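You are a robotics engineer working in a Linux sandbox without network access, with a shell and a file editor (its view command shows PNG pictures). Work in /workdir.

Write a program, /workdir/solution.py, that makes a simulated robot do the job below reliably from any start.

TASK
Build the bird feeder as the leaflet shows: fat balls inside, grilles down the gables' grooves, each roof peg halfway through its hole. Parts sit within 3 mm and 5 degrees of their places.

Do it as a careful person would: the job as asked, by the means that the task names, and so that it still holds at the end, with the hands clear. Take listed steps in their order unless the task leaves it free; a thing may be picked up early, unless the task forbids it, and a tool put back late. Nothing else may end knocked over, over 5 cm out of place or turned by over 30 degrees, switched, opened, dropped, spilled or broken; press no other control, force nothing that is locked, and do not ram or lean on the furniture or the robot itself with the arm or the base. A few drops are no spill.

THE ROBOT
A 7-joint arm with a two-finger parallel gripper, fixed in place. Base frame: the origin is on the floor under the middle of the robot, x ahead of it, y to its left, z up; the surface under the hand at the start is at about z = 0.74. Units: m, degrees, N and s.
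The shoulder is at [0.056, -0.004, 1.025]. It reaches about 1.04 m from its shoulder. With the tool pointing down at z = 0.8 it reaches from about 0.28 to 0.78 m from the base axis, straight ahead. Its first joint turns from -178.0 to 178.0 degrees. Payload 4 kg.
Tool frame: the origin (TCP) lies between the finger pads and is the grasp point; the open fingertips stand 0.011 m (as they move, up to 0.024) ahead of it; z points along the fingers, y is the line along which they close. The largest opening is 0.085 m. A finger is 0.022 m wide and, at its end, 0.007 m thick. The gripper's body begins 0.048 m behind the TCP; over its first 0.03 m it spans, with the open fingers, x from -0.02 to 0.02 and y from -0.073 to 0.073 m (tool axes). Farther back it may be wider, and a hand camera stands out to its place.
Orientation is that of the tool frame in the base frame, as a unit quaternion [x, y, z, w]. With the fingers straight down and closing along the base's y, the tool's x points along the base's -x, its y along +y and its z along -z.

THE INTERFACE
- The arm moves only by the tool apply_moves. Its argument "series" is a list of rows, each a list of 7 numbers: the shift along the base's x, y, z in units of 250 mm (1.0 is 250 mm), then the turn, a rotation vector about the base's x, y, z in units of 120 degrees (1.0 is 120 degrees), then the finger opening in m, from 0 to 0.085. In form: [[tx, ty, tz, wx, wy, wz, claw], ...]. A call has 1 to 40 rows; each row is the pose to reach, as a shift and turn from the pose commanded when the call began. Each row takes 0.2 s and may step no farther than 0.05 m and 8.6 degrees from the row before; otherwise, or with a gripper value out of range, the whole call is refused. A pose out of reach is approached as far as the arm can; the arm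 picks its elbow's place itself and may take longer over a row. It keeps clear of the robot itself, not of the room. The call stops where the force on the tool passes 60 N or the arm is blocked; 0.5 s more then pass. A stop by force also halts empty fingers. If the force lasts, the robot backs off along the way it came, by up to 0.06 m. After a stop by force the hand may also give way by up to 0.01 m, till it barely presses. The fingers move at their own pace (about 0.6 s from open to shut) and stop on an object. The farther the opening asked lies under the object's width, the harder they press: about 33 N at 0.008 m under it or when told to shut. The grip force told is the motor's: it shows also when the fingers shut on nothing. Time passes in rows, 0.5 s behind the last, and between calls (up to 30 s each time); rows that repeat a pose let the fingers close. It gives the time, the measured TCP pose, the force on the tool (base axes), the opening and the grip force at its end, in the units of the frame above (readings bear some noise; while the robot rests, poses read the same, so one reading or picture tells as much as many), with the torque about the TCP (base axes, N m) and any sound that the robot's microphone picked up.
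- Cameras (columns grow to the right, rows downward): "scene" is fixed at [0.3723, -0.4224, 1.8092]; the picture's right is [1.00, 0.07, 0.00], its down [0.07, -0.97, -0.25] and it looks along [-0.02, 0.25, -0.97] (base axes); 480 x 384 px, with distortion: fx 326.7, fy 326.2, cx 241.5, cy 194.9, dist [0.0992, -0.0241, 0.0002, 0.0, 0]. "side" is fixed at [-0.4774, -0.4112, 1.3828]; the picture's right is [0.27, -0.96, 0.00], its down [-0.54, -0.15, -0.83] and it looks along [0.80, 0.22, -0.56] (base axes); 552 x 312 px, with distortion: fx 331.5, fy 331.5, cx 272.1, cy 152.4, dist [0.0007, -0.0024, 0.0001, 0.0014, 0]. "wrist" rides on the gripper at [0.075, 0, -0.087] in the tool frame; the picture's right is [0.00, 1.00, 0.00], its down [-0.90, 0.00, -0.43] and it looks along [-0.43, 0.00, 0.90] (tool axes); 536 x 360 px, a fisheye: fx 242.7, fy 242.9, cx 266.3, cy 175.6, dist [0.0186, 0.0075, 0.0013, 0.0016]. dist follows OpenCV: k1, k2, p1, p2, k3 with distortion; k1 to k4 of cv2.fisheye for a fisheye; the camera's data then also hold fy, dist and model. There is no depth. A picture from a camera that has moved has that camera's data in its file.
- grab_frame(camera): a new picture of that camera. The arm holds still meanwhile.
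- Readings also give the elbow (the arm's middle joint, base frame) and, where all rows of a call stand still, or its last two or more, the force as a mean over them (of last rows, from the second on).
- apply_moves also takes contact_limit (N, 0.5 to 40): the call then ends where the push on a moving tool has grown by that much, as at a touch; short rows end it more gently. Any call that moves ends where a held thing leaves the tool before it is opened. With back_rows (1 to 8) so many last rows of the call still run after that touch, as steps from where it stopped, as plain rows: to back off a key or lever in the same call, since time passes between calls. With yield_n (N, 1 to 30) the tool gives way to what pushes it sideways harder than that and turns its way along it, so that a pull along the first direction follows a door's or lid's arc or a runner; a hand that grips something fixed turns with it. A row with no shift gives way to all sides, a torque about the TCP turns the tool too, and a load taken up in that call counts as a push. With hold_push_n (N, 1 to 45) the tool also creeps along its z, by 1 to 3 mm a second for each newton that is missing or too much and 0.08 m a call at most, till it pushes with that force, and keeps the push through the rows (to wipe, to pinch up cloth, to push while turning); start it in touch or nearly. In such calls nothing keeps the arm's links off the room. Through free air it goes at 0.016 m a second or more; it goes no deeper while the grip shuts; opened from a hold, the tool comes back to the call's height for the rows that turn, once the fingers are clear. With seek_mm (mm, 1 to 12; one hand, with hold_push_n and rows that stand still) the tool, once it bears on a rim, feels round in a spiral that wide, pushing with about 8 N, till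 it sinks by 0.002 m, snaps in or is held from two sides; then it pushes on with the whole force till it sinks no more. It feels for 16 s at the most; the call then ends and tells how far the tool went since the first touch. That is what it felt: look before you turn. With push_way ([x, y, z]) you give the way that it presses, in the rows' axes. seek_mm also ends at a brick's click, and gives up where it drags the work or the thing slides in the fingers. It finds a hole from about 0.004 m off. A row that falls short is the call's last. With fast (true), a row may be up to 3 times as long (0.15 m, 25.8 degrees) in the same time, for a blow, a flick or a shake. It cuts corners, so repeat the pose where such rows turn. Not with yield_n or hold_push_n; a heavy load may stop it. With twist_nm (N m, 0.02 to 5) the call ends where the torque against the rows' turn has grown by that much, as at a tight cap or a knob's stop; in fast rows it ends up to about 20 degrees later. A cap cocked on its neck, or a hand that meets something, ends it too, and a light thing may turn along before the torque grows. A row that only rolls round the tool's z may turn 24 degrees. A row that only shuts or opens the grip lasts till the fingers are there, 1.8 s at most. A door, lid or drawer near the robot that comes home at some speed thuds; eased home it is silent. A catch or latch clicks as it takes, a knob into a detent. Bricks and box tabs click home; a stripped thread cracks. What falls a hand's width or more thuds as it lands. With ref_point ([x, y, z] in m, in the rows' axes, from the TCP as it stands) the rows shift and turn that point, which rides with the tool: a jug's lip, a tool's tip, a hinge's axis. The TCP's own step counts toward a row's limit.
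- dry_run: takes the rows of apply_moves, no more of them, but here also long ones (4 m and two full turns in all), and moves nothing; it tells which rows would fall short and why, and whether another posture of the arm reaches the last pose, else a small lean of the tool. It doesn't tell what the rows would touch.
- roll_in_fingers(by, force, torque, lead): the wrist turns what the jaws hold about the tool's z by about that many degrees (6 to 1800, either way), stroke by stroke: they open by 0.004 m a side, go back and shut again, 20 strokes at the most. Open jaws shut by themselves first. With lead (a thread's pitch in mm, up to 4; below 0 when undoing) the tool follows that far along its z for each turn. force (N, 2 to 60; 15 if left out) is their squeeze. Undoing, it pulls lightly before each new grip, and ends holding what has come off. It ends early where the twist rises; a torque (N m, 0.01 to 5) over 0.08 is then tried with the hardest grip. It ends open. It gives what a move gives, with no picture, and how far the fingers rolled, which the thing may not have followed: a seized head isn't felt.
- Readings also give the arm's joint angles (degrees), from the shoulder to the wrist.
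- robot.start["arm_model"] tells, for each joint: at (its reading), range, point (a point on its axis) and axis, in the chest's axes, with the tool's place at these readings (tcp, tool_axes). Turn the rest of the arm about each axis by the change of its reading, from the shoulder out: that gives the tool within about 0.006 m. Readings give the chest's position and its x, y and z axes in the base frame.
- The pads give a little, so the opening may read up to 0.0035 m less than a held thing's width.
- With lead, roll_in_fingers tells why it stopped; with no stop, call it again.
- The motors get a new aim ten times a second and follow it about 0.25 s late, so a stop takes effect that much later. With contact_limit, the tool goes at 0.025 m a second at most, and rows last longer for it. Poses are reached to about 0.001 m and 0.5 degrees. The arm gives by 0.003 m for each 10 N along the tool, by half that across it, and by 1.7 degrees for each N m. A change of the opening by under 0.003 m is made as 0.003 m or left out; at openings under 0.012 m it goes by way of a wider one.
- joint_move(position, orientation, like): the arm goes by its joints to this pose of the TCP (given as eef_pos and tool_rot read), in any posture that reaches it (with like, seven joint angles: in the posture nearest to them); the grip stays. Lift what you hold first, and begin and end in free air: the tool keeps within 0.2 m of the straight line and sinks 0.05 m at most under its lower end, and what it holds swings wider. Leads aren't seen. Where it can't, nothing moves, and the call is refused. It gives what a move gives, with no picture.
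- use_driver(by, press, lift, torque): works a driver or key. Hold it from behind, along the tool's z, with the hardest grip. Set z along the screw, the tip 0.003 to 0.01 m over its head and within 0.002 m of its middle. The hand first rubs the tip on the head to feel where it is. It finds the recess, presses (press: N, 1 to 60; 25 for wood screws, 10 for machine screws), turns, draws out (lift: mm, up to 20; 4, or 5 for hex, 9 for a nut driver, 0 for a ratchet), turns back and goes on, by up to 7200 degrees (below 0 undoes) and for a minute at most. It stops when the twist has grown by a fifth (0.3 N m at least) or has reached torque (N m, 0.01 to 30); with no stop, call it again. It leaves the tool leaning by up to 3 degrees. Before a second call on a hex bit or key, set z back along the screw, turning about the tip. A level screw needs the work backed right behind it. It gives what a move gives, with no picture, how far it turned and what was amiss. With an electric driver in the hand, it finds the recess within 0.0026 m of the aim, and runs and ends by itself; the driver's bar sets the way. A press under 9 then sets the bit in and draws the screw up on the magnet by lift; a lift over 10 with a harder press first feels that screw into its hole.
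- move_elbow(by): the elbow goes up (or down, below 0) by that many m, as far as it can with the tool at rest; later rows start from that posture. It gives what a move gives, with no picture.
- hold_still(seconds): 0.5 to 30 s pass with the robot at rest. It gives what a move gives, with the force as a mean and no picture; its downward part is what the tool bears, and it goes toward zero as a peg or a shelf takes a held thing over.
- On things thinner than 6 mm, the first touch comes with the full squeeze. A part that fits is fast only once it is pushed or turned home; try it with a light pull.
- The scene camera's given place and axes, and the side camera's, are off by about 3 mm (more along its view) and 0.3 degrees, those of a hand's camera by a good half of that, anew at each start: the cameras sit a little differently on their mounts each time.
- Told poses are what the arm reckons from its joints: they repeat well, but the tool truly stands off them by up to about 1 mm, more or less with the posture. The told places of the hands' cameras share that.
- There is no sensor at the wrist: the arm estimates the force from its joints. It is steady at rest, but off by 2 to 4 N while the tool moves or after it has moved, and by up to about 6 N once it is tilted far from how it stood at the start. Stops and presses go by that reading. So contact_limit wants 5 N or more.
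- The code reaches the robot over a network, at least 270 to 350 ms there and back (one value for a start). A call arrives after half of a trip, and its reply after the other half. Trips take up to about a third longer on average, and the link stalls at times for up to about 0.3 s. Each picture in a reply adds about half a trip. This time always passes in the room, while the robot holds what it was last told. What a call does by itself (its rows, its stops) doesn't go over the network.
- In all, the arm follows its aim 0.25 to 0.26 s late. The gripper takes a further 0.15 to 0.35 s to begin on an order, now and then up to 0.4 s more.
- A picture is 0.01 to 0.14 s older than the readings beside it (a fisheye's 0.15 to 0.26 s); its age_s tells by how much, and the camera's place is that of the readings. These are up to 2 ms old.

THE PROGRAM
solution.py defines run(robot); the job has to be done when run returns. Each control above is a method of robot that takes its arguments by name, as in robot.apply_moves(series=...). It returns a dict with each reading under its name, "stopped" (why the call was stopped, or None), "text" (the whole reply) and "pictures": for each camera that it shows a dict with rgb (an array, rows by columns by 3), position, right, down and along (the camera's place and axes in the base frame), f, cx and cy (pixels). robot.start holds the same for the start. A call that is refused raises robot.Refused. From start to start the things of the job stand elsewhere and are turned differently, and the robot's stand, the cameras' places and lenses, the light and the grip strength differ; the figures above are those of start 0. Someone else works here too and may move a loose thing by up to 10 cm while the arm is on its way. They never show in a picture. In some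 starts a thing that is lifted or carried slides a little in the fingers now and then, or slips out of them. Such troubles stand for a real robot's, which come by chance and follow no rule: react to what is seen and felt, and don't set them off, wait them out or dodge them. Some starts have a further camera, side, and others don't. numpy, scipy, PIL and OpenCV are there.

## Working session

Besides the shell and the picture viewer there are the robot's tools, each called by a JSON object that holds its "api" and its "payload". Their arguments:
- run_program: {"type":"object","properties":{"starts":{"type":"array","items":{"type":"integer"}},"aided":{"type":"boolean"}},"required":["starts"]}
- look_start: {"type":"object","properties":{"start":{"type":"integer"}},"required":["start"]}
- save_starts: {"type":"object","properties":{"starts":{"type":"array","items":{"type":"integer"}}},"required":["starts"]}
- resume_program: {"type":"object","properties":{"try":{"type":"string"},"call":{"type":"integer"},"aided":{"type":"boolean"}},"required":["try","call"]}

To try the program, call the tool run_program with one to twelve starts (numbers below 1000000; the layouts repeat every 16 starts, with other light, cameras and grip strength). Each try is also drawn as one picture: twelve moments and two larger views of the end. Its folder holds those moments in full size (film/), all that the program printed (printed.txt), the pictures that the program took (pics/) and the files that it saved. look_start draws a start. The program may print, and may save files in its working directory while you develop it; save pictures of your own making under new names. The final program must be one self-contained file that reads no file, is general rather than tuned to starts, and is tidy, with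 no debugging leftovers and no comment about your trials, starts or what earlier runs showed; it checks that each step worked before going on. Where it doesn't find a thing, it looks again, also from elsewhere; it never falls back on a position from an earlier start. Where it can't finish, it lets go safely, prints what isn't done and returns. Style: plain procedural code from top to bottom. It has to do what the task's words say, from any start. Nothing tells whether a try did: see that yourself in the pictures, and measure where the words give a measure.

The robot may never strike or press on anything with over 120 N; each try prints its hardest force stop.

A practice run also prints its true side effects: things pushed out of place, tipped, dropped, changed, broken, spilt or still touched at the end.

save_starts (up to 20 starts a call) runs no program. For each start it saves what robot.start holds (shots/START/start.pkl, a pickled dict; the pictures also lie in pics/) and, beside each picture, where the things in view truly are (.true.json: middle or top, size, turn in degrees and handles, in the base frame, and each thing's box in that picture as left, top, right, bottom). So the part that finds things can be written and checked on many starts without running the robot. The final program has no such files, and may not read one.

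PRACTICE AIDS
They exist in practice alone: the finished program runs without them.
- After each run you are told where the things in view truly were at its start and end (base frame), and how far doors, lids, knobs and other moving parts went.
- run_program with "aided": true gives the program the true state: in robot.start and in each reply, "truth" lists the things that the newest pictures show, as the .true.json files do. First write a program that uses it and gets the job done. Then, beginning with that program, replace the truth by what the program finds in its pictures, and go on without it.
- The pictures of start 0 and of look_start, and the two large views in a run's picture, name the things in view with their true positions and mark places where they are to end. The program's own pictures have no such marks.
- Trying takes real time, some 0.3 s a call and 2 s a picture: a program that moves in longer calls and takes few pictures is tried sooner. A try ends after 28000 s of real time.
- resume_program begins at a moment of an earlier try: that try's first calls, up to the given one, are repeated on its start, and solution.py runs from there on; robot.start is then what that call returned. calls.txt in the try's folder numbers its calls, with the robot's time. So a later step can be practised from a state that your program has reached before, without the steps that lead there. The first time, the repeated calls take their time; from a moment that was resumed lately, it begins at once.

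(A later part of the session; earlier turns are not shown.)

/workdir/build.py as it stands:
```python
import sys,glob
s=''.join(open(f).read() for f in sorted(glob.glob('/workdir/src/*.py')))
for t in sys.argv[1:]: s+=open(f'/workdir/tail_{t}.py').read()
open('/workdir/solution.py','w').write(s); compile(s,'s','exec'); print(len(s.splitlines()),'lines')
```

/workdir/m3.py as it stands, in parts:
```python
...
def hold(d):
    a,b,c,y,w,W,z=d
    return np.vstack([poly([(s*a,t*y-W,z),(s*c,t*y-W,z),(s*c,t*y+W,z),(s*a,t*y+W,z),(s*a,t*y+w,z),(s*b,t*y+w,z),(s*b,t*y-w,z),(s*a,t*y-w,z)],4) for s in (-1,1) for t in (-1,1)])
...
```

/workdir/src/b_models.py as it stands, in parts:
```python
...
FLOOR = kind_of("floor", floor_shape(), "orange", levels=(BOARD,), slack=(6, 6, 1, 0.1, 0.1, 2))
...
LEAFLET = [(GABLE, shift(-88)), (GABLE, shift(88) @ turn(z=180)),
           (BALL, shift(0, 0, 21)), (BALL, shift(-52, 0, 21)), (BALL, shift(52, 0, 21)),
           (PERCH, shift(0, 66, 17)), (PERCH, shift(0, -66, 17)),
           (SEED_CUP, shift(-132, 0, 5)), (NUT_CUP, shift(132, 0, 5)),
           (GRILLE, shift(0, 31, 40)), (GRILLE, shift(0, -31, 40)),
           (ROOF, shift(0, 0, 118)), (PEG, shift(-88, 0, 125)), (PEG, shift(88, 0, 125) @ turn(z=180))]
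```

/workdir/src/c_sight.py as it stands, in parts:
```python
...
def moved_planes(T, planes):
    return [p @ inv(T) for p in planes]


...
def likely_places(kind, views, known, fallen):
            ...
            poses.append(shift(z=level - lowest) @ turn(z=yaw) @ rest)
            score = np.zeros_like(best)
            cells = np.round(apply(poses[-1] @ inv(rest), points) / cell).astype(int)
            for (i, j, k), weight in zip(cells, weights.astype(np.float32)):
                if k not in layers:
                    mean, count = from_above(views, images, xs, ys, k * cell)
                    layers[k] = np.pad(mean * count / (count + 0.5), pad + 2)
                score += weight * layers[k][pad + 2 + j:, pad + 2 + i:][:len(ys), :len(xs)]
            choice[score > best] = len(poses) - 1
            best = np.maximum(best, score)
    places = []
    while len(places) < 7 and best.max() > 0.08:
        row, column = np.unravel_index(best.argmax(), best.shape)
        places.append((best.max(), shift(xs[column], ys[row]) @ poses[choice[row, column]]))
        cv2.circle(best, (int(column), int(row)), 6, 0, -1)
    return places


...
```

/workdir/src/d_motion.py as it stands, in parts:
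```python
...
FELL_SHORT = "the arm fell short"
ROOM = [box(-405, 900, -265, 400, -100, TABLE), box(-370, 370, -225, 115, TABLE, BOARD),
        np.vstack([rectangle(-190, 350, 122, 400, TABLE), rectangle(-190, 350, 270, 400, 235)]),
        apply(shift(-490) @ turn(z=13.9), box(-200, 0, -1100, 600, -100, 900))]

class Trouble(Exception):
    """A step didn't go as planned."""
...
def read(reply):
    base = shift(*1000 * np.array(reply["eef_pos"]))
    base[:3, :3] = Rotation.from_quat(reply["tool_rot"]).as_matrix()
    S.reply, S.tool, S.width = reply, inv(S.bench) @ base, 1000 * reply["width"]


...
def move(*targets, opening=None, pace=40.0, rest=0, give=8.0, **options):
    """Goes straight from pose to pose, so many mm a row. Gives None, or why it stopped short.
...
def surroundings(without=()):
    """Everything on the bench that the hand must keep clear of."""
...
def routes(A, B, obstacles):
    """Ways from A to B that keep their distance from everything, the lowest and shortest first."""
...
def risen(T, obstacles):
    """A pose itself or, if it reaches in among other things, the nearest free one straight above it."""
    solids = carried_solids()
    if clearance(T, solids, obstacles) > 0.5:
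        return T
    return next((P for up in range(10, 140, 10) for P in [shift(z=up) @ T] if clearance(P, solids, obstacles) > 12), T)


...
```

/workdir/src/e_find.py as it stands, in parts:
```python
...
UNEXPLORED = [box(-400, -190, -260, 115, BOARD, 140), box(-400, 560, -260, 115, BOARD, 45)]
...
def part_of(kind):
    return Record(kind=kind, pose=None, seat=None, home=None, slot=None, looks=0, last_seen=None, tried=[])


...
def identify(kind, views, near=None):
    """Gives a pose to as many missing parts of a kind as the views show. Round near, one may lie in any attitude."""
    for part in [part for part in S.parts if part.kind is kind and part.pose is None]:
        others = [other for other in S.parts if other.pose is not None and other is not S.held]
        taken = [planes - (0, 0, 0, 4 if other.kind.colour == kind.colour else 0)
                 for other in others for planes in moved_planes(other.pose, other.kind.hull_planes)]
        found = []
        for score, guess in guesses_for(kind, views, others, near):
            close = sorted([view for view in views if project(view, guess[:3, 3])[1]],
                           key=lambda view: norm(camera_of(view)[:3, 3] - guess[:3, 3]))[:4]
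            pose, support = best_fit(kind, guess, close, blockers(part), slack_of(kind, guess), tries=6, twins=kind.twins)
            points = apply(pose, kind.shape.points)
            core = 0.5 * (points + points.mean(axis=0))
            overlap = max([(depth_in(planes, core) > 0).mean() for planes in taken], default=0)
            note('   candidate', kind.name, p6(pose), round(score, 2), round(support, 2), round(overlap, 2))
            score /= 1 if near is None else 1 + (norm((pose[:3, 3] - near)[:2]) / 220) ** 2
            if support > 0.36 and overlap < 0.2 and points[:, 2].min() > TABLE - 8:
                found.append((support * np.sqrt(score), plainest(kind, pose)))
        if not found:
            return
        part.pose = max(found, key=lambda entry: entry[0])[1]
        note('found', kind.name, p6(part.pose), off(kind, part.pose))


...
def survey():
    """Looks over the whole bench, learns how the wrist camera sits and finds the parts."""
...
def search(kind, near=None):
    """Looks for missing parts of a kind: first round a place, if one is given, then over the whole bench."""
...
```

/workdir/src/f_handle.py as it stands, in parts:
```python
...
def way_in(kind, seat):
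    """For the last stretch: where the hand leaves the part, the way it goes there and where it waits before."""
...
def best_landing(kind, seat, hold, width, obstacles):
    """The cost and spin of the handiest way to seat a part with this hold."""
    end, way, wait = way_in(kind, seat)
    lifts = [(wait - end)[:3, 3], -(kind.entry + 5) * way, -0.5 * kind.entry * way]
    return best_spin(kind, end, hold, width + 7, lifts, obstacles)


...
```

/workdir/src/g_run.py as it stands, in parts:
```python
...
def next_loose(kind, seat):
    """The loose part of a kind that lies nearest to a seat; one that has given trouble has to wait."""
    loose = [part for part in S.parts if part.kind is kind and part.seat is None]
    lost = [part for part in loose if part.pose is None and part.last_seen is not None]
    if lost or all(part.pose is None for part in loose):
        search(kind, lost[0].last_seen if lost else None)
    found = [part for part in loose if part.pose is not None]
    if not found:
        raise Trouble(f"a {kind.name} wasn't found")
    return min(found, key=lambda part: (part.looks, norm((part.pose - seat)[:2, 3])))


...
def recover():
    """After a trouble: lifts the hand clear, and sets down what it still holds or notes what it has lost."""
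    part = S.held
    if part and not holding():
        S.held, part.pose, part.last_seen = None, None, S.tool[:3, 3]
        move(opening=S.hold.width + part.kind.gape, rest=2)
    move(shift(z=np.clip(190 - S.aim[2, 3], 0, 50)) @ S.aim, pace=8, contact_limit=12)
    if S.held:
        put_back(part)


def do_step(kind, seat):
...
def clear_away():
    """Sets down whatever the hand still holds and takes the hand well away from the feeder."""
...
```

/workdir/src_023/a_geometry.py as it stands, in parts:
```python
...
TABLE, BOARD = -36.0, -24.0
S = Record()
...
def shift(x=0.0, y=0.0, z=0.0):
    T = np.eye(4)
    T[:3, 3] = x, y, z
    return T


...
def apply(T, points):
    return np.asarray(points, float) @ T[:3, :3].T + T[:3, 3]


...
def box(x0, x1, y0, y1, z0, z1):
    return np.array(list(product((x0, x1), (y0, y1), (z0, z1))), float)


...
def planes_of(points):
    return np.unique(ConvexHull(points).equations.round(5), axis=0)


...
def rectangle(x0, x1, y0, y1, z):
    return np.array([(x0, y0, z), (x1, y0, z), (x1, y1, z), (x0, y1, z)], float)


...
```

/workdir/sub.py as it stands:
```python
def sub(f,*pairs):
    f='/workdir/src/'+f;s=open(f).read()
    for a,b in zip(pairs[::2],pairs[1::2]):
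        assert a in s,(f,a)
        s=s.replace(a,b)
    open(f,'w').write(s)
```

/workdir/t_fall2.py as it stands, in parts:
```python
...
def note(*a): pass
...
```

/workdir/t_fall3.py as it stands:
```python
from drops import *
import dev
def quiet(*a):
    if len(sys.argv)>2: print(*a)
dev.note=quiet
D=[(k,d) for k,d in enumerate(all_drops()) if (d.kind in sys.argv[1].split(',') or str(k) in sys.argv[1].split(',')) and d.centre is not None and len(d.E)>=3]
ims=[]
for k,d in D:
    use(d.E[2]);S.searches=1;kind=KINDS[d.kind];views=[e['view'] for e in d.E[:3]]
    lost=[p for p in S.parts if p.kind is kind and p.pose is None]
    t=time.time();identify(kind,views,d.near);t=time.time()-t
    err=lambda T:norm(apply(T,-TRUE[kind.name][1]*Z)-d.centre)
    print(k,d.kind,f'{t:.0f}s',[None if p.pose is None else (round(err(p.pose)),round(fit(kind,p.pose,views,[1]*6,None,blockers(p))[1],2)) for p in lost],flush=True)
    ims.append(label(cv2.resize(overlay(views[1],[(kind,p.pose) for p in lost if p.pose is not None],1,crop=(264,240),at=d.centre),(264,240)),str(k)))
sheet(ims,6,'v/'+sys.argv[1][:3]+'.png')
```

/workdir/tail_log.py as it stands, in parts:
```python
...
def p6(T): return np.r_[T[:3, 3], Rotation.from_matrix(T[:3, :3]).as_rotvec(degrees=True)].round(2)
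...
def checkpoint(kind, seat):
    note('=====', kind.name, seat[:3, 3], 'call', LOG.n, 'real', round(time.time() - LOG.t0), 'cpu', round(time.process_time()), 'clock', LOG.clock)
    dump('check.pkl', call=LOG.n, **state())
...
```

View /workdir/v/o.png

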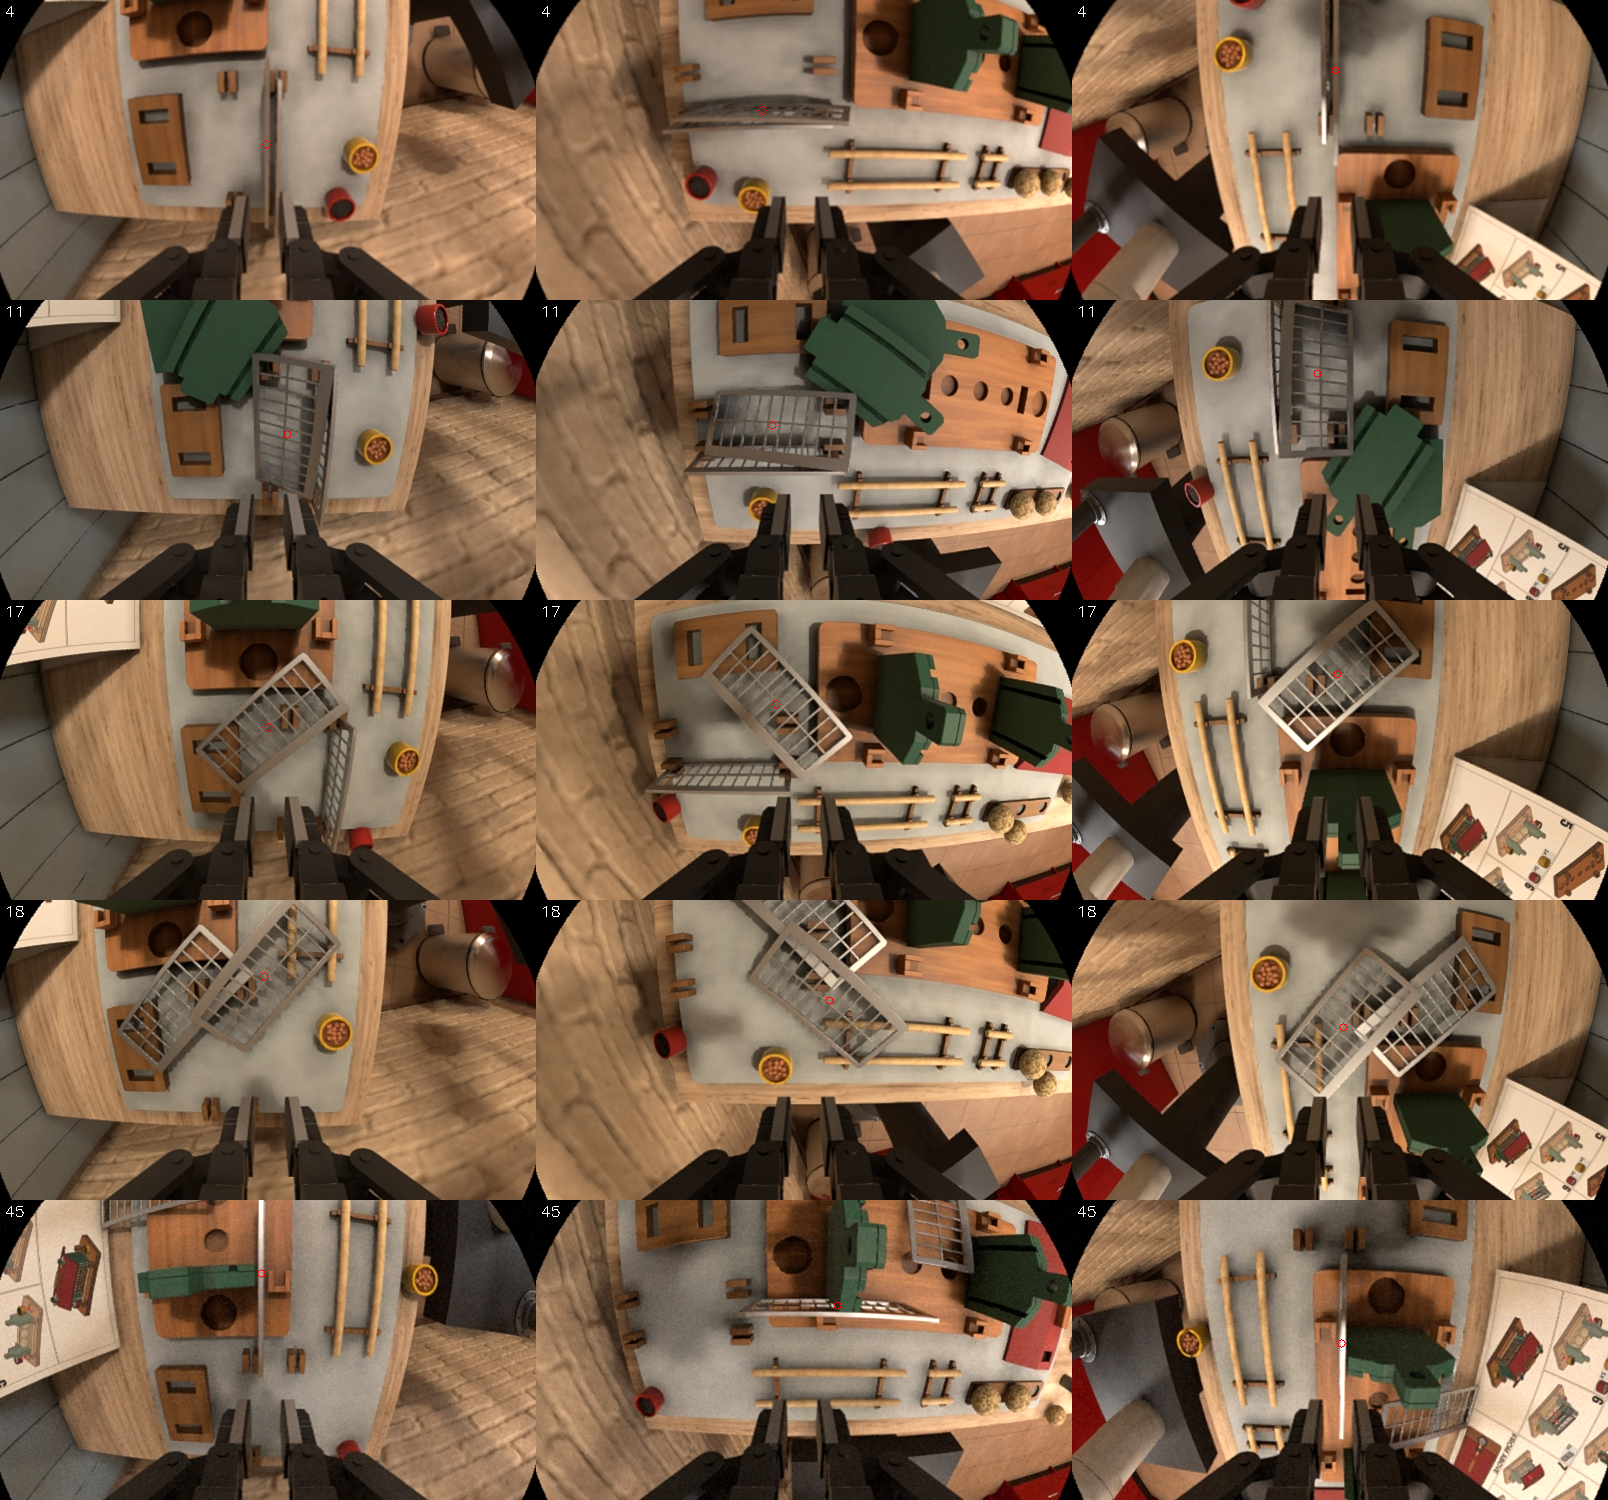

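```bash
cd /workdir && pkill -f t_fall3; cat > /tmp/e1.py <<'E'
from sub import sub
sub('e_find.py',
'''                 for other in others for planes in moved_planes(other.pose, other.kind.hull_planes)]
''','''                 for other in others for planes in moved_planes(other.pose, other.kind.hull_planes)] + [planes_of(LEAFLET_STAND)]
''')
sub('d_motion.py',
'''ROOM = [box(-405, 900, -265, 400, -100, TABLE), box(-370, 370, -225, 115, TABLE, BOARD),
        np.vstack([rectangle(-190, 350, 122, 400, TABLE), rectangle(-190, 350, 270, 400, 235)]),
''','''LEAFLET_STAND = np.vstack([rectangle(-190, 350, 122, 400, TABLE), rectangle(-190, 350, 270, 400, 235)])
ROOM = [box(-405, 900, -265, 400, -100, TABLE), box(-370, 370, -225, 115, TABLE, BOARD), LEAFLET_STAND,
''')
sub('c_sight.py',
'''            choice[score > best] = len(poses) - 1
''','''            score[np.outer(abs(ys) < 80, abs(xs) < 160) & (level < 0)] = 0
            choice[score > best] = len(poses) - 1
''')
E
python /tmp/e1.py; rm -f /tmp/a.txt /tmp/b.txt; (OMP_NUM_THREADS=1 python t_fall3.py 45,49 > /tmp/a.txt 2>&1 &) ; OMP_NUM_THREADS=1 python t_fall3.py 2,42,5,19,36 > /tmp/b.txt 2>&1; sleep 10; cat /tmp/a.txt /tmp/b.txt | sed 's/np.float64//g' | cut -c1-200 | head -20
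```

```text
45 grille 45s [(1, (0.76)), None]
49 gable 12s [None, None]
2 perch 11s [(2, (0.77))]
5 roof 14s [None]
19 roof 13s [None]
36 roof 12s [None]
42 perch 10s [(3, (0.73))]
```

View /workdir/v/2,4.png

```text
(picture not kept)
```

```bash
cd /workdir && cat > /tmp/e1.py <<'E'
from sub import sub
sub('g_run.py',
'''        S.held, part.pose, part.last_seen = None, None, S.tool[:3, 3]
''','''        points = apply(S.tool @ S.grip, np.vstack(part.kind.hulls))
        S.unexplored = [np.vstack([points - 25 * Z, points * (1, 1, 0) + TABLE * Z])]
        S.held, part.pose, part.last_seen = None, None, points.mean(axis=0)
''',
'''        search(kind, lost[0].last_seen if lost else None)
''','''        search(kind, lost[0].last_seen if lost else None)
        S.unexplored = []
''')
E
python /tmp/e1.py
cat > tail_droptest.py <<'E'

real_put = put
def put(part, seat):
    if TODO.pop(id(seat), None):
        kind = part.kind
        spin = best_landing(kind, seat, inv(S.grip), S.hold.width, surroundings())[1]
        target = way_in(kind, seat)[2] @ spin @ inv(S.grip)
        obstacles = surroundings()
        A = risen(S.aim, obstacles)
        path = [A] + next(routes(A, risen(target, obstacles), obstacles))
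        k = RNG[0].integers(0, max(1, int(0.8 * len(path))))
        keep = S.opening
        if k: move(*path[:k])
        move(path[k], opening=min(85, S.hold.width + 12), rest=2)
        note('DROP', kind.name, k, len(path), p6(S.tool)[:3])
        S.reply['finger_force'] = 0
        raise Trouble('forced drop')
    real_put(part, seat)
TODO, RNG = {}, []
def real_run(robot):
    S.robot, S.bench, S.mount_error = robot, shift(z=776), np.eye(4)
    S.floor, S.held, S.racks, S.unexplored, S.searches = part_of(FLOOR), None, [], UNEXPLORED, 0
    S.parts = [S.floor] + [part_of(kind) for kind, _ in LEAFLET]
    read(robot.start)
    S.aim, S.opening = S.tool, 85.0
    RNG.append(np.random.default_rng(int(robot.start['pictures']['wrist']['rgb'].sum())))
    survey()
    order, drops = PLANS[RNG[0].integers(len(PLANS))]
    TODO.update({id(LEAFLET[k][1]): True for k in drops})
    for step in order:
        checkpoint(*LEAFLET[step])
        try:
            do_step(*LEAFLET[step])
        except Exception as e:
            note('FAILED', LEAFLET[step][0].name, repr(e) if isinstance(e, Trouble) else traceback.format_exc())
            if step < 2: break
            try: recover()
            except Exception: pass
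    clear_away()
PLANS = [((0, 1, 2, 5, 7, 8, 9), (0, 1, 2, 5, 7, 8, 9)), ((0, 1, 8, 9, 10, 11, 12), (8, 9, 10, 11, 12))]
E
python build.py log
```

```text
1675 lines
```

{"api": "run_program", "payload": {"starts": [608,609,610,611,612,613,614,615,616,617,618,619], "aided": true}}

```text
start 608: the program ran to its end; ended at 1103 s after 525 calls; force stops 0; side effects: none; picture: runs/025_start608/film.png
truly, at the start (base frame, m): green gable middle [0.651, -0.12, 0.832], turned -135.0 degrees; wire grille middle [0.565, -0.072, 0.792], turned -135.0 degrees; short roof peg middle [0.242, -0.246, 0.767], turned -135.0 degrees; long perch middle [0.357, -0.131, 0.767], turned -135.0 degrees; sunflower seed cup middle [0.675, -0.055, 0.767], turned -81.0 degrees; green gable middle [0.601, -0.17, 0.832], turned 45.0 degrees; wire grille middle [0.526, -0.033, 0.792], turned -135.0 degrees; short roof peg middle [0.21, -0.214, 0.767], turned -135.0 degrees; long perch middle [0.325, -0.099, 0.767], turned -135.0 degrees; peanut cup middle [0.4, 0.03, 0.767], turned 1.0 degrees; fat ball middle [0.152, -0.279, 0.781], turned -135.0 degrees; fat ball middle [0.063, -0.31, 0.776], turned 135.0 degrees; fat ball middle [-0.01, -0.402, 0.776], turned 77.0 degrees; red feeder roof middle [0.194, -0.477, 0.78], turned -45.0 degrees; feeder floor middle [0.396, -0.29, 0.776], turned -135.0 degrees; joinery board middle [0.357, -0.251, 0.759], turned -135.0 degrees
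truly, at the end (base frame, m): green gable middle [0.334, -0.352, 0.838], turned -134.0 degrees; wire grille middle [0.419, -0.311, 0.816], turned 45.0 degrees; short roof peg middle [0.458, -0.228, 0.9], turned -135.0 degrees; long perch middle [0.443, -0.336, 0.793], turned -135.0 degrees; sunflower seed cup middle [0.489, -0.196, 0.781], turned 40.0 degrees; green gable middle [0.458, -0.227, 0.838], turned 45.0 degrees; wire grille middle [0.374, -0.266, 0.816], turned -135.0 degrees; short roof peg middle [0.333, -0.352, 0.9], turned -134.0 degrees; long perch middle [0.348, -0.243, 0.793], turned 45.0 degrees; peanut cup middle [0.303, -0.383, 0.781], turned 33.0 degrees; fat ball middle [0.396, -0.29, 0.797], turned -60.0 degrees; fat ball middle [0.433, -0.253, 0.797], turned -152.0 degrees; fat ball middle [0.359, -0.327, 0.797], turned -73.0 degrees; red feeder roof middle [0.396, -0.289, 0.884], turned 45.0 degrees; joinery board middle [0.357, -0.251, 0.759], turned -135.0 degrees; feeder floor middle [0.396, -0.29, 0.776], turned -135.0 degrees
The feeder is built.

start 609: the program ran to its end; ended at 1257 s after 598 calls; force stops 0; side effects: none; picture: runs/025_start609/film.png
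truly, at the start (base frame, m): green gable middle [0.651, -0.12, 0.832], turned -135.0 degrees; wire grille middle [0.565, -0.072, 0.792], turned -135.0 degrees; short roof peg middle [0.242, -0.246, 0.767], turned -135.0 degrees; long perch middle [0.357, -0.131, 0.767], turned -135.0 degrees; sunflower seed cup middle [0.52, 0.087, 0.767], turned 69.0 degrees; green gable middle [0.601, -0.17, 0.832], turned 45.0 degrees; wire grille middle [0.526, -0.033, 0.792], turned -135.0 degrees; short roof peg middle [0.21, -0.214, 0.767], turned -135.0 degrees; long perch middle [0.325, -0.099, 0.767], turned -135.0 degrees; peanut cup middle [0.455, 0.049, 0.767], turned 136.0 degrees; fat ball middle [0.152, -0.279, 0.781], turned -135.0 degrees; fat ball middle [0.095, -0.336, 0.781], turned -135.0 degrees; fat ball middle [0.0, -0.41, 0.776], turned -168.0 degrees; red feeder roof middle [0.194, -0.477, 0.78], turned -45.0 degrees; feeder floor middle [0.396, -0.29, 0.776], turned -135.0 degrees; joinery board middle [0.357, -0.251, 0.759], turned -135.0 degrees
truly, at the end (base frame, m): green gable middle [0.333, -0.352, 0.839], turned -135.0 degrees; wire grille middle [0.418, -0.311, 0.816], turned -135.0 degrees; short roof peg middle [0.457, -0.228, 0.9], turned -135.0 degrees; long perch middle [0.443, -0.336, 0.793], turned -135.0 degrees; sunflower seed cup middle [0.49, -0.196, 0.781], turned 135.0 degrees; green gable middle [0.458, -0.227, 0.838], turned 45.0 degrees; wire grille middle [0.374, -0.267, 0.816], turned -135.0 degrees; short roof peg middle [0.334, -0.351, 0.9], turned 45.0 degrees; long perch middle [0.349, -0.243, 0.793], turned -135.0 degrees; peanut cup middle [0.302, -0.384, 0.781], turned 125.0 degrees; fat ball middle [0.395,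 -0.29, 0.797], turned -90.0 degrees; fat ball middle [0.432, -0.254, 0.797], turned -15.0 degrees; fat ball middle [0.359, -0.327, 0.797], turned 73.0 degrees; red feeder roof middle [0.395, -0.29, 0.884], turned 45.0 degrees; joinery board middle [0.357, -0.251, 0.759], turned -135.0 degrees; feeder floor middle [0.396, -0.29, 0.776], turned -135.0 degrees
The feeder is built.

start 610: the program ran to its end; ended at 1090 s after 524 calls; force stops 0; side effects: none; picture: runs/025_start610/film.png
truly, at the start (base frame, m): green gable middle [0.595, 0.425, 0.832], turned -90.0 degrees; wire grille middle [0.5, 0.399, 0.792], turned -90.0 degrees; short roof peg middle [0.395, 0.047, 0.767], turned -90.0 degrees; long perch middle [0.395, 0.21, 0.767], turned -90.0 degrees; sunflower seed cup middle [0.294, 0.234, 0.761], turned -163.0 degrees; green gable middle [0.595, 0.355, 0.832], turned 90.0 degrees; wire grille middle [0.445, 0.399, 0.792], turned -90.0 degrees; short roof peg middle [0.35, 0.047, 0.767], turned -90.0 degrees; long perch middle [0.35, 0.21, 0.767], turned -90.0 degrees; peanut cup middle [0.366, 0.408, 0.767], turned 151.0 degrees; fat ball middle [0.355, -0.04, 0.781], turned -90.0 degrees; fat ball middle [0.355, -0.12, 0.781], turned -90.0 degrees; fat ball middle [0.36, -0.295, 0.764], turned 37.0 degrees; red feeder roof middle [0.539, -0.174, 0.78], turned 167.0 degrees; feeder floor middle [0.535, 0.125, 0.776], turned -90.0 degrees; joinery board middle [0.48, 0.125, 0.759], turned -90.0 degrees
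truly, at the end (base frame, m): green gable middle [0.536, 0.037, 0.838], turned -90.0 degrees; wire grille middle [0.567, 0.126, 0.816], turned 90.0 degrees; short roof peg middle [0.535, 0.215, 0.9], turned -90.0 degrees; long perch middle [0.602, 0.124, 0.793], turned -90.0 degrees; sunflower seed cup middle [0.536, 0.258, 0.781], turned -91.0 degrees; green gable middle [0.535, 0.213, 0.838], turned 90.0 degrees; wire grille middle [0.505, 0.126, 0.816], turned 90.0 degrees; short roof peg middle [0.536, 0.037, 0.9], turned 90.0 degrees; long perch middle [0.469, 0.125, 0.793], turned 90.0 degrees; peanut cup middle [0.536, -0.007, 0.781], turned -169.0 degrees; fat ball middle [0.535, 0.125, 0.797], turned -45.0 degrees; fat ball middle [0.535, 0.177, 0.797], turned 59.0 degrees; fat ball middle [0.535, 0.073, 0.797], turned 51.0 degrees; red feeder roof middle [0.536, 0.124, 0.884], turned -90.0 degrees; joinery board middle [0.48, 0.125, 0.759], turned -90.0 degrees; feeder floor middle [0.535, 0.125, 0.776], turned -90.0 degrees
The feeder is built.

start 611: the program ran to its end; ended at 1110 s after 514 calls; force stops 0; side effects: none; picture: runs/025_start611/film.png
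truly, at the start (base frame, m): green gable middle [0.757, -0.014, 0.832], turned -135.0 degrees; wire grille middle [0.671, 0.035, 0.792], turned -135.0 degrees; short roof peg middle [0.348, -0.14, 0.767], turned -135.0 degrees; long perch middle [0.463, -0.025, 0.767], turned -135.0 degrees; sunflower seed cup middle [0.613, 0.118, 0.767], turned 169.0 degrees; green gable middle [0.707, -0.064, 0.832], turned 45.0 degrees; wire grille middle [0.632, 0.073, 0.792], turned -135.0 degrees; short roof peg middle [0.316, -0.108, 0.767], turned -135.0 degrees; long perch middle [0.431, 0.007, 0.767], turned -135.0 degrees; peanut cup middle [0.422, 0.072, 0.762], turned -63.0 degrees; fat ball middle [0.258, -0.173, 0.781], turned -135.0 degrees; fat ball middle [0.201, -0.23, 0.781], turned -135.0 degrees; fat ball middle [0.081, -0.355, 0.764], turned -54.0 degrees; red feeder roof middle [0.3, -0.371, 0.78], turned -45.0 degrees; joinery board middle [0.463, -0.145, 0.759], turned -135.0 degrees
truly, at the end (base frame, m): green gable middle [0.44, -0.245, 0.838], turned -135.0 degrees; wire grille middle [0.525, -0.205, 0.816], turned 45.0 degrees; short roof peg middle [0.564, -0.121, 0.9], turned -135.0 degrees; long perch middle [0.548, -0.23, 0.793], turned -135.0 degrees; sunflower seed cup middle [0.596, -0.091, 0.781], turned 85.0 degrees; green gable middle [0.564, -0.121, 0.838], turned 45.0 degrees; wire grille middle [0.481, -0.161, 0.816], turned 45.0 degrees; short roof peg middle [0.44, -0.246, 0.9], turned 45.0 degrees; long perch middle [0.455, -0.137, 0.793], turned -135.0 degrees; peanut cup middle [0.409, -0.277, 0.781], turned -133.0 degrees; fat ball middle [0.502, -0.184, 0.797], turned -75.0 degrees; fat ball middle [0.539, -0.147, 0.797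], turned -1.0 degrees; fat ball middle [0.465, -0.221, 0.797], turned -151.0 degrees; red feeder roof middle [0.501, -0.183, 0.884], turned -135.0 degrees; joinery board middle [0.463, -0.145, 0.759], turned -135.0 degrees; feeder floor middle [0.502, -0.184, 0.776], turned -135.0 degrees
The feeder is built.

start 612: the program ran to its end; ended at 1123 s after 549 calls; force stops 0; side effects: none; picture: runs/025_start612/film.png
truly, at the start (base frame, m): green gable middle [0.792, -0.12, 0.832], turned -135.0 degrees; wire grille middle [0.706, -0.072, 0.792], turned -135.0 degrees; short roof peg middle [0.383, -0.246, 0.767], turned -135.0 degrees; long perch middle [0.498, -0.131, 0.767], turned -135.0 degrees; sunflower seed cup middle [0.699, 0.095, 0.761], turned 47.0 degrees; green gable middle [0.742, -0.17, 0.832], turned 45.0 degrees; wire grille middle [0.668, -0.033, 0.792], turned -135.0 degrees; short roof peg middle [0.351, -0.214, 0.767], turned -135.0 degrees; long perch middle [0.467, -0.099, 0.767], turned -135.0 degrees; peanut cup middle [0.574, 0.017, 0.767], turned -21.0 degrees; fat ball middle [0.293, -0.279, 0.781], turned -135.0 degrees; fat ball middle [0.216, -0.3, 0.776], turned 124.0 degrees; fat ball middle [0.135, -0.482, 0.764], turned -107.0 degrees; red feeder roof middle [0.306, -0.48, 0.78], turned 42.0 degrees; feeder floor middle [0.538, -0.29, 0.776], turned -135.0 degrees; joinery board middle [0.499, -0.251, 0.759], turned -135.0 degrees
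truly, at the end (base frame, m): green gable middle [0.474, -0.352, 0.838], turned -135.0 degrees; wire grille middle [0.56, -0.311, 0.816], turned -135.0 degrees; short roof peg middle [0.599, -0.228, 0.9], turned 45.0 degrees; long perch middle [0.585, -0.336, 0.793], turned -135.0 degrees; sunflower seed cup middle [0.632, -0.196, 0.781], turned -146.0 degrees; green gable middle [0.6, -0.227, 0.839], turned 45.0 degrees; wire grille middle [0.516, -0.267, 0.816], turned -135.0 degrees; short roof peg middle [0.474, -0.352, 0.9], turned -135.0 degrees; long perch middle [0.491, -0.243, 0.793], turned -135.0 degrees; peanut cup middle [0.444, -0.384, 0.781], turned -49.0 degrees; fat ball middle [0.537, -0.29, 0.797], turned 165.0 degrees; fat ball middle [0.574, -0.253, 0.797], turned -163.0 degrees; fat ball middle [0.501, -0.327, 0.797], turned 145.0 degrees; red feeder roof middle [0.537, -0.29, 0.884], turned 45.0 degrees; joinery board middle [0.499, -0.251, 0.759], turned -135.0 degrees; feeder floor middle [0.538, -0.29, 0.776], turned -135.0 degrees
The feeder is built.

start 613: the program ran to its end; ended at 1342 s after 652 calls; force stops 0; side effects: none; picture: runs/025_start613/film.png
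truly, at the start (base frame, m): green gable middle [0.495, 0.375, 0.832], turned -90.0 degrees; wire grille middle [0.4, 0.349, 0.792], turned -90.0 degrees; short roof peg middle [0.295, -0.003, 0.767], turned -90.0 degrees; long perch middle [0.295, 0.16, 0.767], turned -90.0 degrees; sunflower seed cup middle [0.265, 0.455, 0.763], turned 133.0 degrees; green gable middle [0.495, 0.305, 0.832], turned 90.0 degrees; wire grille middle [0.345, 0.349, 0.792], turned -90.0 degrees; short roof peg middle [0.25, -0.003, 0.767], turned -90.0 degrees; long perch middle [0.25, 0.16, 0.767], turned -90.0 degrees; peanut cup middle [0.177, 0.298, 0.76], turned 102.0 degrees; fat ball middle [0.255, -0.09, 0.781], turned -90.0 degrees; fat ball middle [0.218, -0.283, 0.776], turned 29.0 degrees; fat ball middle [0.39, -0.319, 0.764], turned 8.0 degrees; red feeder roof middle [0.425, -0.2, 0.78], turned 0.0 degrees; joinery board middle [0.38, 0.075, 0.759], turned -90.0 degrees
truly, at the end (base frame, m): green gable middle [0.436, -0.013, 0.838], turned -90.0 degrees; wire grille middle [0.467, 0.077, 0.816], turned -90.0 degrees; short roof peg middle [0.435, 0.163, 0.9], turned -90.0 degrees; long perch middle [0.501, 0.075, 0.793], turned -90.0 degrees; sunflower seed cup middle [0.436, 0.207, 0.781], turned 54.0 degrees; green gable middle [0.435, 0.164, 0.839], turned 90.0 degrees; wire grille middle [0.405, 0.077, 0.816], turned -90.0 degrees; short roof peg middle [0.436, -0.012, 0.9], turned 90.0 degrees; long perch middle [0.369, 0.075, 0.793], turned -90.0 degrees; peanut cup middle [0.436, -0.057, 0.781], turned -107.0 degrees; fat ball middle [0.435, 0.075, 0.797], turned -44.0 degrees; fat ball middle [0.435, 0.023, 0.797], turned -75.0 degrees; fat ball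 middle [0.435, 0.127, 0.797], turned 51.0 degrees; red feeder roof middle [0.435, 0.075, 0.884], turned -90.0 degrees; joinery board middle [0.38, 0.075, 0.759], turned -90.0 degrees; feeder floor middle [0.435, 0.075, 0.776], turned -90.0 degrees
The feeder is built.

start 614: the program ran to its end; ended at 1094 s after 500 calls; force stops 0; side effects: none; picture: runs/025_start614/film.png
truly, at the start (base frame, m): green gable middle [0.686, -0.085, 0.832], turned -135.0 degrees; wire grille middle [0.6, -0.036, 0.792], turned -135.0 degrees; short roof peg middle [0.277, -0.211, 0.767], turned -135.0 degrees; long perch middle [0.392, -0.096, 0.767], turned -135.0 degrees; sunflower seed cup middle [0.715, 0.008, 0.761], turned -92.0 degrees; green gable middle [0.636, -0.134, 0.832], turned 45.0 degrees; wire grille middle [0.561, 0.003, 0.792], turned -135.0 degrees; short roof peg middle [0.245, -0.179, 0.767], turned -135.0 degrees; long perch middle [0.361, -0.064, 0.767], turned -135.0 degrees; peanut cup middle [0.499, 0.008, 0.767], turned -68.0 degrees; fat ball middle [0.187, -0.244, 0.781], turned -135.0 degrees; fat ball middle [0.131, -0.301, 0.781], turned -135.0 degrees; fat ball middle [-0.054, -0.399, 0.764], turned -164.0 degrees; red feeder roof middle [0.23, -0.442, 0.78], turned -45.0 degrees; joinery board middle [0.393, -0.216, 0.759], turned -135.0 degrees; feeder floor middle [0.431, -0.255, 0.776], turned -135.0 degrees
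truly, at the end (base frame, m): green gable middle [0.368, -0.317, 0.838], turned -135.0 degrees; wire grille middle [0.455, -0.276, 0.816], turned 45.0 degrees; short roof peg middle [0.495, -0.191, 0.9], turned -135.0 degrees; long perch middle [0.478, -0.302, 0.793], turned -135.0 degrees; sunflower seed cup middle [0.526, -0.161, 0.781], turned 68.0 degrees; green gable middle [0.494, -0.192, 0.838], turned 45.0 degrees; wire grille middle [0.411, -0.232, 0.816], turned 45.0 degrees; short roof peg middle [0.369, -0.316, 0.9], turned 45.0 degrees; long perch middle [0.385, -0.207, 0.793], turned 45.0 degrees; peanut cup middle [0.338, -0.348, 0.781], turned 82.0 degrees; fat ball middle [0.431, -0.255, 0.797], turned -75.0 degrees; fat ball middle [0.468, -0.218, 0.797], turned -1.0 degrees; fat ball middle [0.395, -0.291, 0.797], turned 57.0 degrees; red feeder roof middle [0.431, -0.255, 0.884], turned 45.0 degrees; joinery board middle [0.393, -0.216, 0.759], turned -135.0 degrees; feeder floor middle [0.432, -0.255, 0.776], turned -135.0 degrees
The feeder is built.

start 615: the program ran to its end; ended at 1042 s after 491 calls; force stops 0; side effects: none; picture: runs/025_start615/film.png
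truly, at the start (base frame, m): green gable middle [0.651, -0.191, 0.832], turned -135.0 degrees; wire grille middle [0.565, -0.142, 0.792], turned -135.0 degrees; short roof peg middle [0.242, -0.317, 0.767], turned -135.0 degrees; long perch middle [0.357, -0.202, 0.767], turned -135.0 degrees; sunflower seed cup middle [0.453, 0.002, 0.767], turned -42.0 degrees; green gable middle [0.601, -0.24, 0.832], turned 45.0 degrees; wire grille middle [0.526, -0.103, 0.792], turned -135.0 degrees; short roof peg middle [0.21, -0.285, 0.767], turned -135.0 degrees; long perch middle [0.325, -0.17, 0.767], turned -135.0 degrees; peanut cup middle [0.267, -0.15, 0.761], turned 173.0 degrees; fat ball middle [-0.047, -0.483, 0.764], turned 113.0 degrees; fat ball middle [0.095, -0.407, 0.781], turned -135.0 degrees; fat ball middle [0.039, -0.463, 0.781], turned -135.0 degrees; red feeder roof middle [0.194, -0.548, 0.78], turned -45.0 degrees; joinery board middle [0.357, -0.322, 0.759], turned -135.0 degrees; feeder floor middle [0.396, -0.361, 0.776], turned -135.0 degrees
truly, at the end (base frame, m): green gable middle [0.334, -0.422, 0.838], turned -135.0 degrees; wire grille middle [0.419, -0.382, 0.816], turned -135.0 degrees; short roof peg middle [0.459, -0.298, 0.9], turned -135.0 degrees; long perch middle [0.443, -0.407, 0.793], turned -135.0 degrees; sunflower seed cup middle [0.489, -0.268, 0.781], turned 77.0 degrees; green gable middle [0.459, -0.298, 0.838], turned 45.0 degrees; wire grille middle [0.375, -0.338, 0.816], turned -135.0 degrees; short roof peg middle [0.333, -0.423, 0.9], turned 45.0 degrees; long perch middle [0.349, -0.313, 0.793], turned -135.0 degrees; peanut cup middle [0.303, -0.455, 0.781], turned 99.0 degrees; fat ball middle [0.359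, -0.397, 0.797], turned 7.0 degrees; fat ball middle [0.396, -0.361, 0.797], turned -75.0 degrees; fat ball middle [0.433, -0.324, 0.797], turned -105.0 degrees; red feeder roof middle [0.397, -0.36, 0.884], turned 45.0 degrees; joinery board middle [0.357, -0.322, 0.759], turned -135.0 degrees; feeder floor middle [0.396, -0.361, 0.776], turned -135.0 degrees
The feeder is built.

start 616: the program ran to its end; ended at 1161 s after 548 calls; force stops 0; side effects: none; picture: runs/025_start616/film.png
truly, at the start (base frame, m): green gable middle [0.827, -0.085, 0.832], turned -135.0 degrees; wire grille middle [0.742, -0.036, 0.792], turned -135.0 degrees; short roof peg middle [0.419, -0.211, 0.767], turned -135.0 degrees; long perch middle [0.534, -0.096, 0.767], turned -135.0 degrees; sunflower seed cup middle [0.865, -0.01, 0.763], turned 136.0 degrees; green gable middle [0.778, -0.135, 0.832], turned 45.0 degrees; wire grille middle [0.703, 0.003, 0.792], turned -135.0 degrees; short roof peg middle [0.387, -0.179, 0.767], turned -135.0 degrees; long perch middle [0.502, -0.064, 0.767], turned -135.0 degrees; peanut cup middle [0.512, 0.024, 0.761], turned 27.0 degrees; fat ball middle [0.329, -0.244, 0.781], turned -135.0 degrees; fat ball middle [0.272, -0.301, 0.781], turned -135.0 degrees; fat ball middle [0.199, -0.397, 0.776], turned 41.0 degrees; red feeder roof middle [0.371, -0.442, 0.78], turned -45.0 degrees; joinery board middle [0.534, -0.216, 0.759], turned -135.0 degrees
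truly, at the end (base frame, m): green gable middle [0.51, -0.317, 0.839], turned -135.0 degrees; wire grille middle [0.596, -0.276, 0.816], turned 45.0 degrees; short roof peg middle [0.636, -0.191, 0.9], turned 45.0 degrees; long perch middle [0.619, -0.302, 0.793], turned -135.0 degrees; sunflower seed cup middle [0.666, -0.161, 0.781], turned 137.0 degrees; green gable middle [0.635, -0.192, 0.839], turned 45.0 degrees; wire grille middle [0.552, -0.231, 0.816], turned -135.0 degrees; short roof peg middle [0.511, -0.316, 0.9], turned -135.0 degrees; long perch middle [0.527, -0.207, 0.793], turned 45.0 degrees; peanut cup middle [0.48, -0.347, 0.781], turned -48.0 degrees; fat ball middle [0.573, -0.255, 0.797], turned -60.0 degrees; fat ball middle [0.61, -0.218, 0.797], turned -1.0 degrees; fat ball middle [0.536, -0.291, 0.797], turned -108.0 degrees; red feeder roof middle [0.573, -0.255, 0.884], turned 45.0 degrees; joinery board middle [0.534, -0.216, 0.759], turned -135.0 degrees; feeder floor middle [0.573, -0.255, 0.776], turned -135.0 degrees
The feeder is built.

start 617: the program ran to its end; ended at 933 s after 447 calls; force stops 0; side effects: none; picture: runs/025_start617/film.png
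truly, at the start (base frame, m): green gable middle [0.595, 0.375, 0.832], turned -90.0 degrees; wire grille middle [0.5, 0.349, 0.792], turned -90.0 degrees; short roof peg middle [0.395, -0.003, 0.767], turned -90.0 degrees; long perch middle [0.395, 0.16, 0.767], turned -90.0 degrees; sunflower seed cup middle [0.3, 0.441, 0.763], turned -91.0 degrees; green gable middle [0.595, 0.305, 0.832], turned 90.0 degrees; wire grille middle [0.445, 0.349, 0.792], turned -90.0 degrees; short roof peg middle [0.35, -0.003, 0.767], turned -90.0 degrees; long perch middle [0.35, 0.16, 0.767], turned -90.0 degrees; peanut cup middle [0.296, 0.124, 0.761], turned 171.0 degrees; fat ball middle [0.355, -0.09, 0.781], turned -90.0 degrees; fat ball middle [0.31, -0.159, 0.776], turned 101.0 degrees; fat ball middle [0.302, -0.333, 0.764], turned 123.0 degrees; red feeder roof middle [0.482, -0.237, 0.78], turned -5.0 degrees; boiled egg middle [0.46, -0.38, 0.772], turned -90.0 degrees; pepper shaker middle [0.37, -0.38, 0.769], turned -90.0 degrees
truly, at the end (base frame, m): green gable middle [0.535, -0.013, 0.838], turned -90.0 degrees; wire grille middle [0.5, 0.349, 0.792], turned -90.0 degrees; short roof peg middle [0.395, -0.003, 0.767], turned -90.0 degrees; long perch middle [0.601, 0.075, 0.793], turned -90.0 degrees; sunflower seed cup middle [0.302, 0.446, 0.762], turned -87.0 degrees; green gable middle [0.535, 0.164, 0.838], turned 90.0 degrees; wire grille middle [0.445, 0.349, 0.792], turned -90.0 degrees; short roof peg middle [0.35, -0.003, 0.767], turned -90.0 degrees; long perch middle [0.469, 0.076, 0.793], turned 90.0 degrees; peanut cup middle [0.295, 0.124, 0.761], turned 170.0 degrees; fat ball middle [0.535, 0.075, 0.797], turned 0.0 degrees; fat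 ball middle [0.535, 0.127, 0.797], turned -111.0 degrees; fat ball middle [0.535, 0.023, 0.797], turned -27.0 degrees; red feeder roof middle [0.482, -0.237, 0.78], turned -5.0 degrees; joinery board middle [0.48, 0.075, 0.759], turned -90.0 degrees; feeder floor middle [0.535, 0.075, 0.776], turned -90.0 degrees
Stopped: the sunflower seed cup can't be fitted as it is held. Not done: sunflower seed cup, peanut cup, grille, grille, roof, roof peg, roof peg

start 618: the program ran to its end; ended at 1076 s after 511 calls; force stops 0; side effects: none; picture: runs/025_start618/film.png
truly, at the start (base frame, m): green gable middle [0.545, 0.375, 0.832], turned -90.0 degrees; wire grille middle [0.45, 0.349, 0.792], turned -90.0 degrees; short roof peg middle [0.345, -0.003, 0.767], turned -90.0 degrees; long perch middle [0.345, 0.16, 0.767], turned -90.0 degrees; sunflower seed cup middle [0.297, 0.429, 0.767], turned 94.0 degrees; green gable middle [0.545, 0.305, 0.832], turned 90.0 degrees; wire grille middle [0.395, 0.349, 0.792], turned -90.0 degrees; short roof peg middle [0.3, -0.003, 0.767], turned -90.0 degrees; long perch middle [0.3, 0.16, 0.767], turned -90.0 degrees; peanut cup middle [0.235, 0.155, 0.755], turned 166.0 degrees; fat ball middle [0.305, -0.09, 0.781], turned -90.0 degrees; fat ball middle [0.305, -0.17, 0.781], turned -90.0 degrees; fat ball middle [0.242, -0.375, 0.764], turned -104.0 degrees; red feeder roof middle [0.475, -0.2, 0.78], turned 0.0 degrees; boiled egg middle [0.41, -0.38, 0.772], turned -90.0 degrees; small honey pot middle [0.505, -0.38, 0.766], turned -90.0 degrees
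truly, at the end (base frame, m): green gable middle [0.486, -0.012, 0.839], turned -90.0 degrees; wire grille middle [0.517, 0.077, 0.816], turned -90.0 degrees; short roof peg middle [0.485, 0.164, 0.9], turned -90.0 degrees; long perch middle [0.551, 0.074, 0.793], turned -90.0 degrees; sunflower seed cup middle [0.485, 0.208, 0.781], turned 178.0 degrees; green gable middle [0.485, 0.164, 0.838], turned 90.0 degrees; wire grille middle [0.455, 0.077, 0.816], turned -90.0 degrees; short roof peg middle [0.486, -0.013, 0.9], turned 90.0 degrees; long perch middle [0.42, 0.076, 0.793], turned -90.0 degrees; peanut cup middle [0.485, -0.056, 0.781], turned 97.0 degrees; fat ball middle [0.485, 0.075, 0.797], turned -46.0 degrees; fat ball middle [0.485, 0.127, 0.797], turned 30.0 degrees; fat ball middle [0.485, 0.023, 0.797], turned 136.0 degrees; red feeder roof middle [0.486, 0.075, 0.884], turned 90.0 degrees; joinery board middle [0.43, 0.075, 0.759], turned -90.0 degrees; feeder floor middle [0.485, 0.075, 0.776], turned -90.0 degrees
The feeder is built.

start 619: the program ran to its end; ended at 1040 s after 511 calls; force stops 0; side effects: none; picture: runs/025_start619/film.png
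truly, at the start (base frame, m): green gable middle [0.495, 0.425, 0.832], turned -90.0 degrees; wire grille middle [0.4, 0.399, 0.792], turned -90.0 degrees; short roof peg middle [0.295, 0.047, 0.767], turned -90.0 degrees; long perch middle [0.295, 0.21, 0.767], turned -90.0 degrees; sunflower seed cup middle [0.199, 0.437, 0.762], turned -119.0 degrees; green gable middle [0.495, 0.355, 0.832], turned 90.0 degrees; wire grille middle [0.345, 0.399, 0.792], turned -90.0 degrees; short roof peg middle [0.25, 0.047, 0.767], turned -90.0 degrees; long perch middle [0.25, 0.21, 0.767], turned -90.0 degrees; peanut cup middle [0.453, 0.475, 0.767], turned -21.0 degrees; fat ball middle [0.255, -0.04, 0.781], turned -90.0 degrees; fat ball middle [0.255, -0.12, 0.781], turned -90.0 degrees; fat ball middle [0.193, -0.251, 0.764], turned -35.0 degrees; red feeder roof middle [0.425, -0.15, 0.78], turned 0.0 degrees
truly, at the end (base frame, m): green gable middle [0.435, 0.037, 0.838], turned -90.0 degrees; wire grille middle [0.466, 0.127, 0.816], turned -90.0 degrees; short roof peg middle [0.435, 0.214, 0.9], turned -90.0 degrees; long perch middle [0.5, 0.126, 0.793], turned -90.0 degrees; sunflower seed cup middle [0.435, 0.258, 0.781], turned -52.0 degrees; green gable middle [0.435, 0.214, 0.838], turned 90.0 degrees; wire grille middle [0.404, 0.127, 0.816], turned -90.0 degrees; short roof peg middle [0.435, 0.039, 0.9], turned 90.0 degrees; long perch middle [0.369, 0.126, 0.793], turned -90.0 degrees; peanut cup middle [0.435, -0.006, 0.781], turned -57.0 degrees; fat ball middle [0.435, 0.125, 0.797], turned -30.0 degrees; fat ball middle [0.435, 0.177, 0.797], turned 13.0 degrees; fat ball middle [0.435, 0.073, 0.797], turned -171.0 degrees; red feeder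 roof middle [0.436, 0.126, 0.884], turned 90.0 degrees; joinery board middle [0.38, 0.125, 0.759], turned -90.0 degrees; feeder floor middle [0.435, 0.125, 0.776], turned -90.0 degrees
The feeder is built.
```

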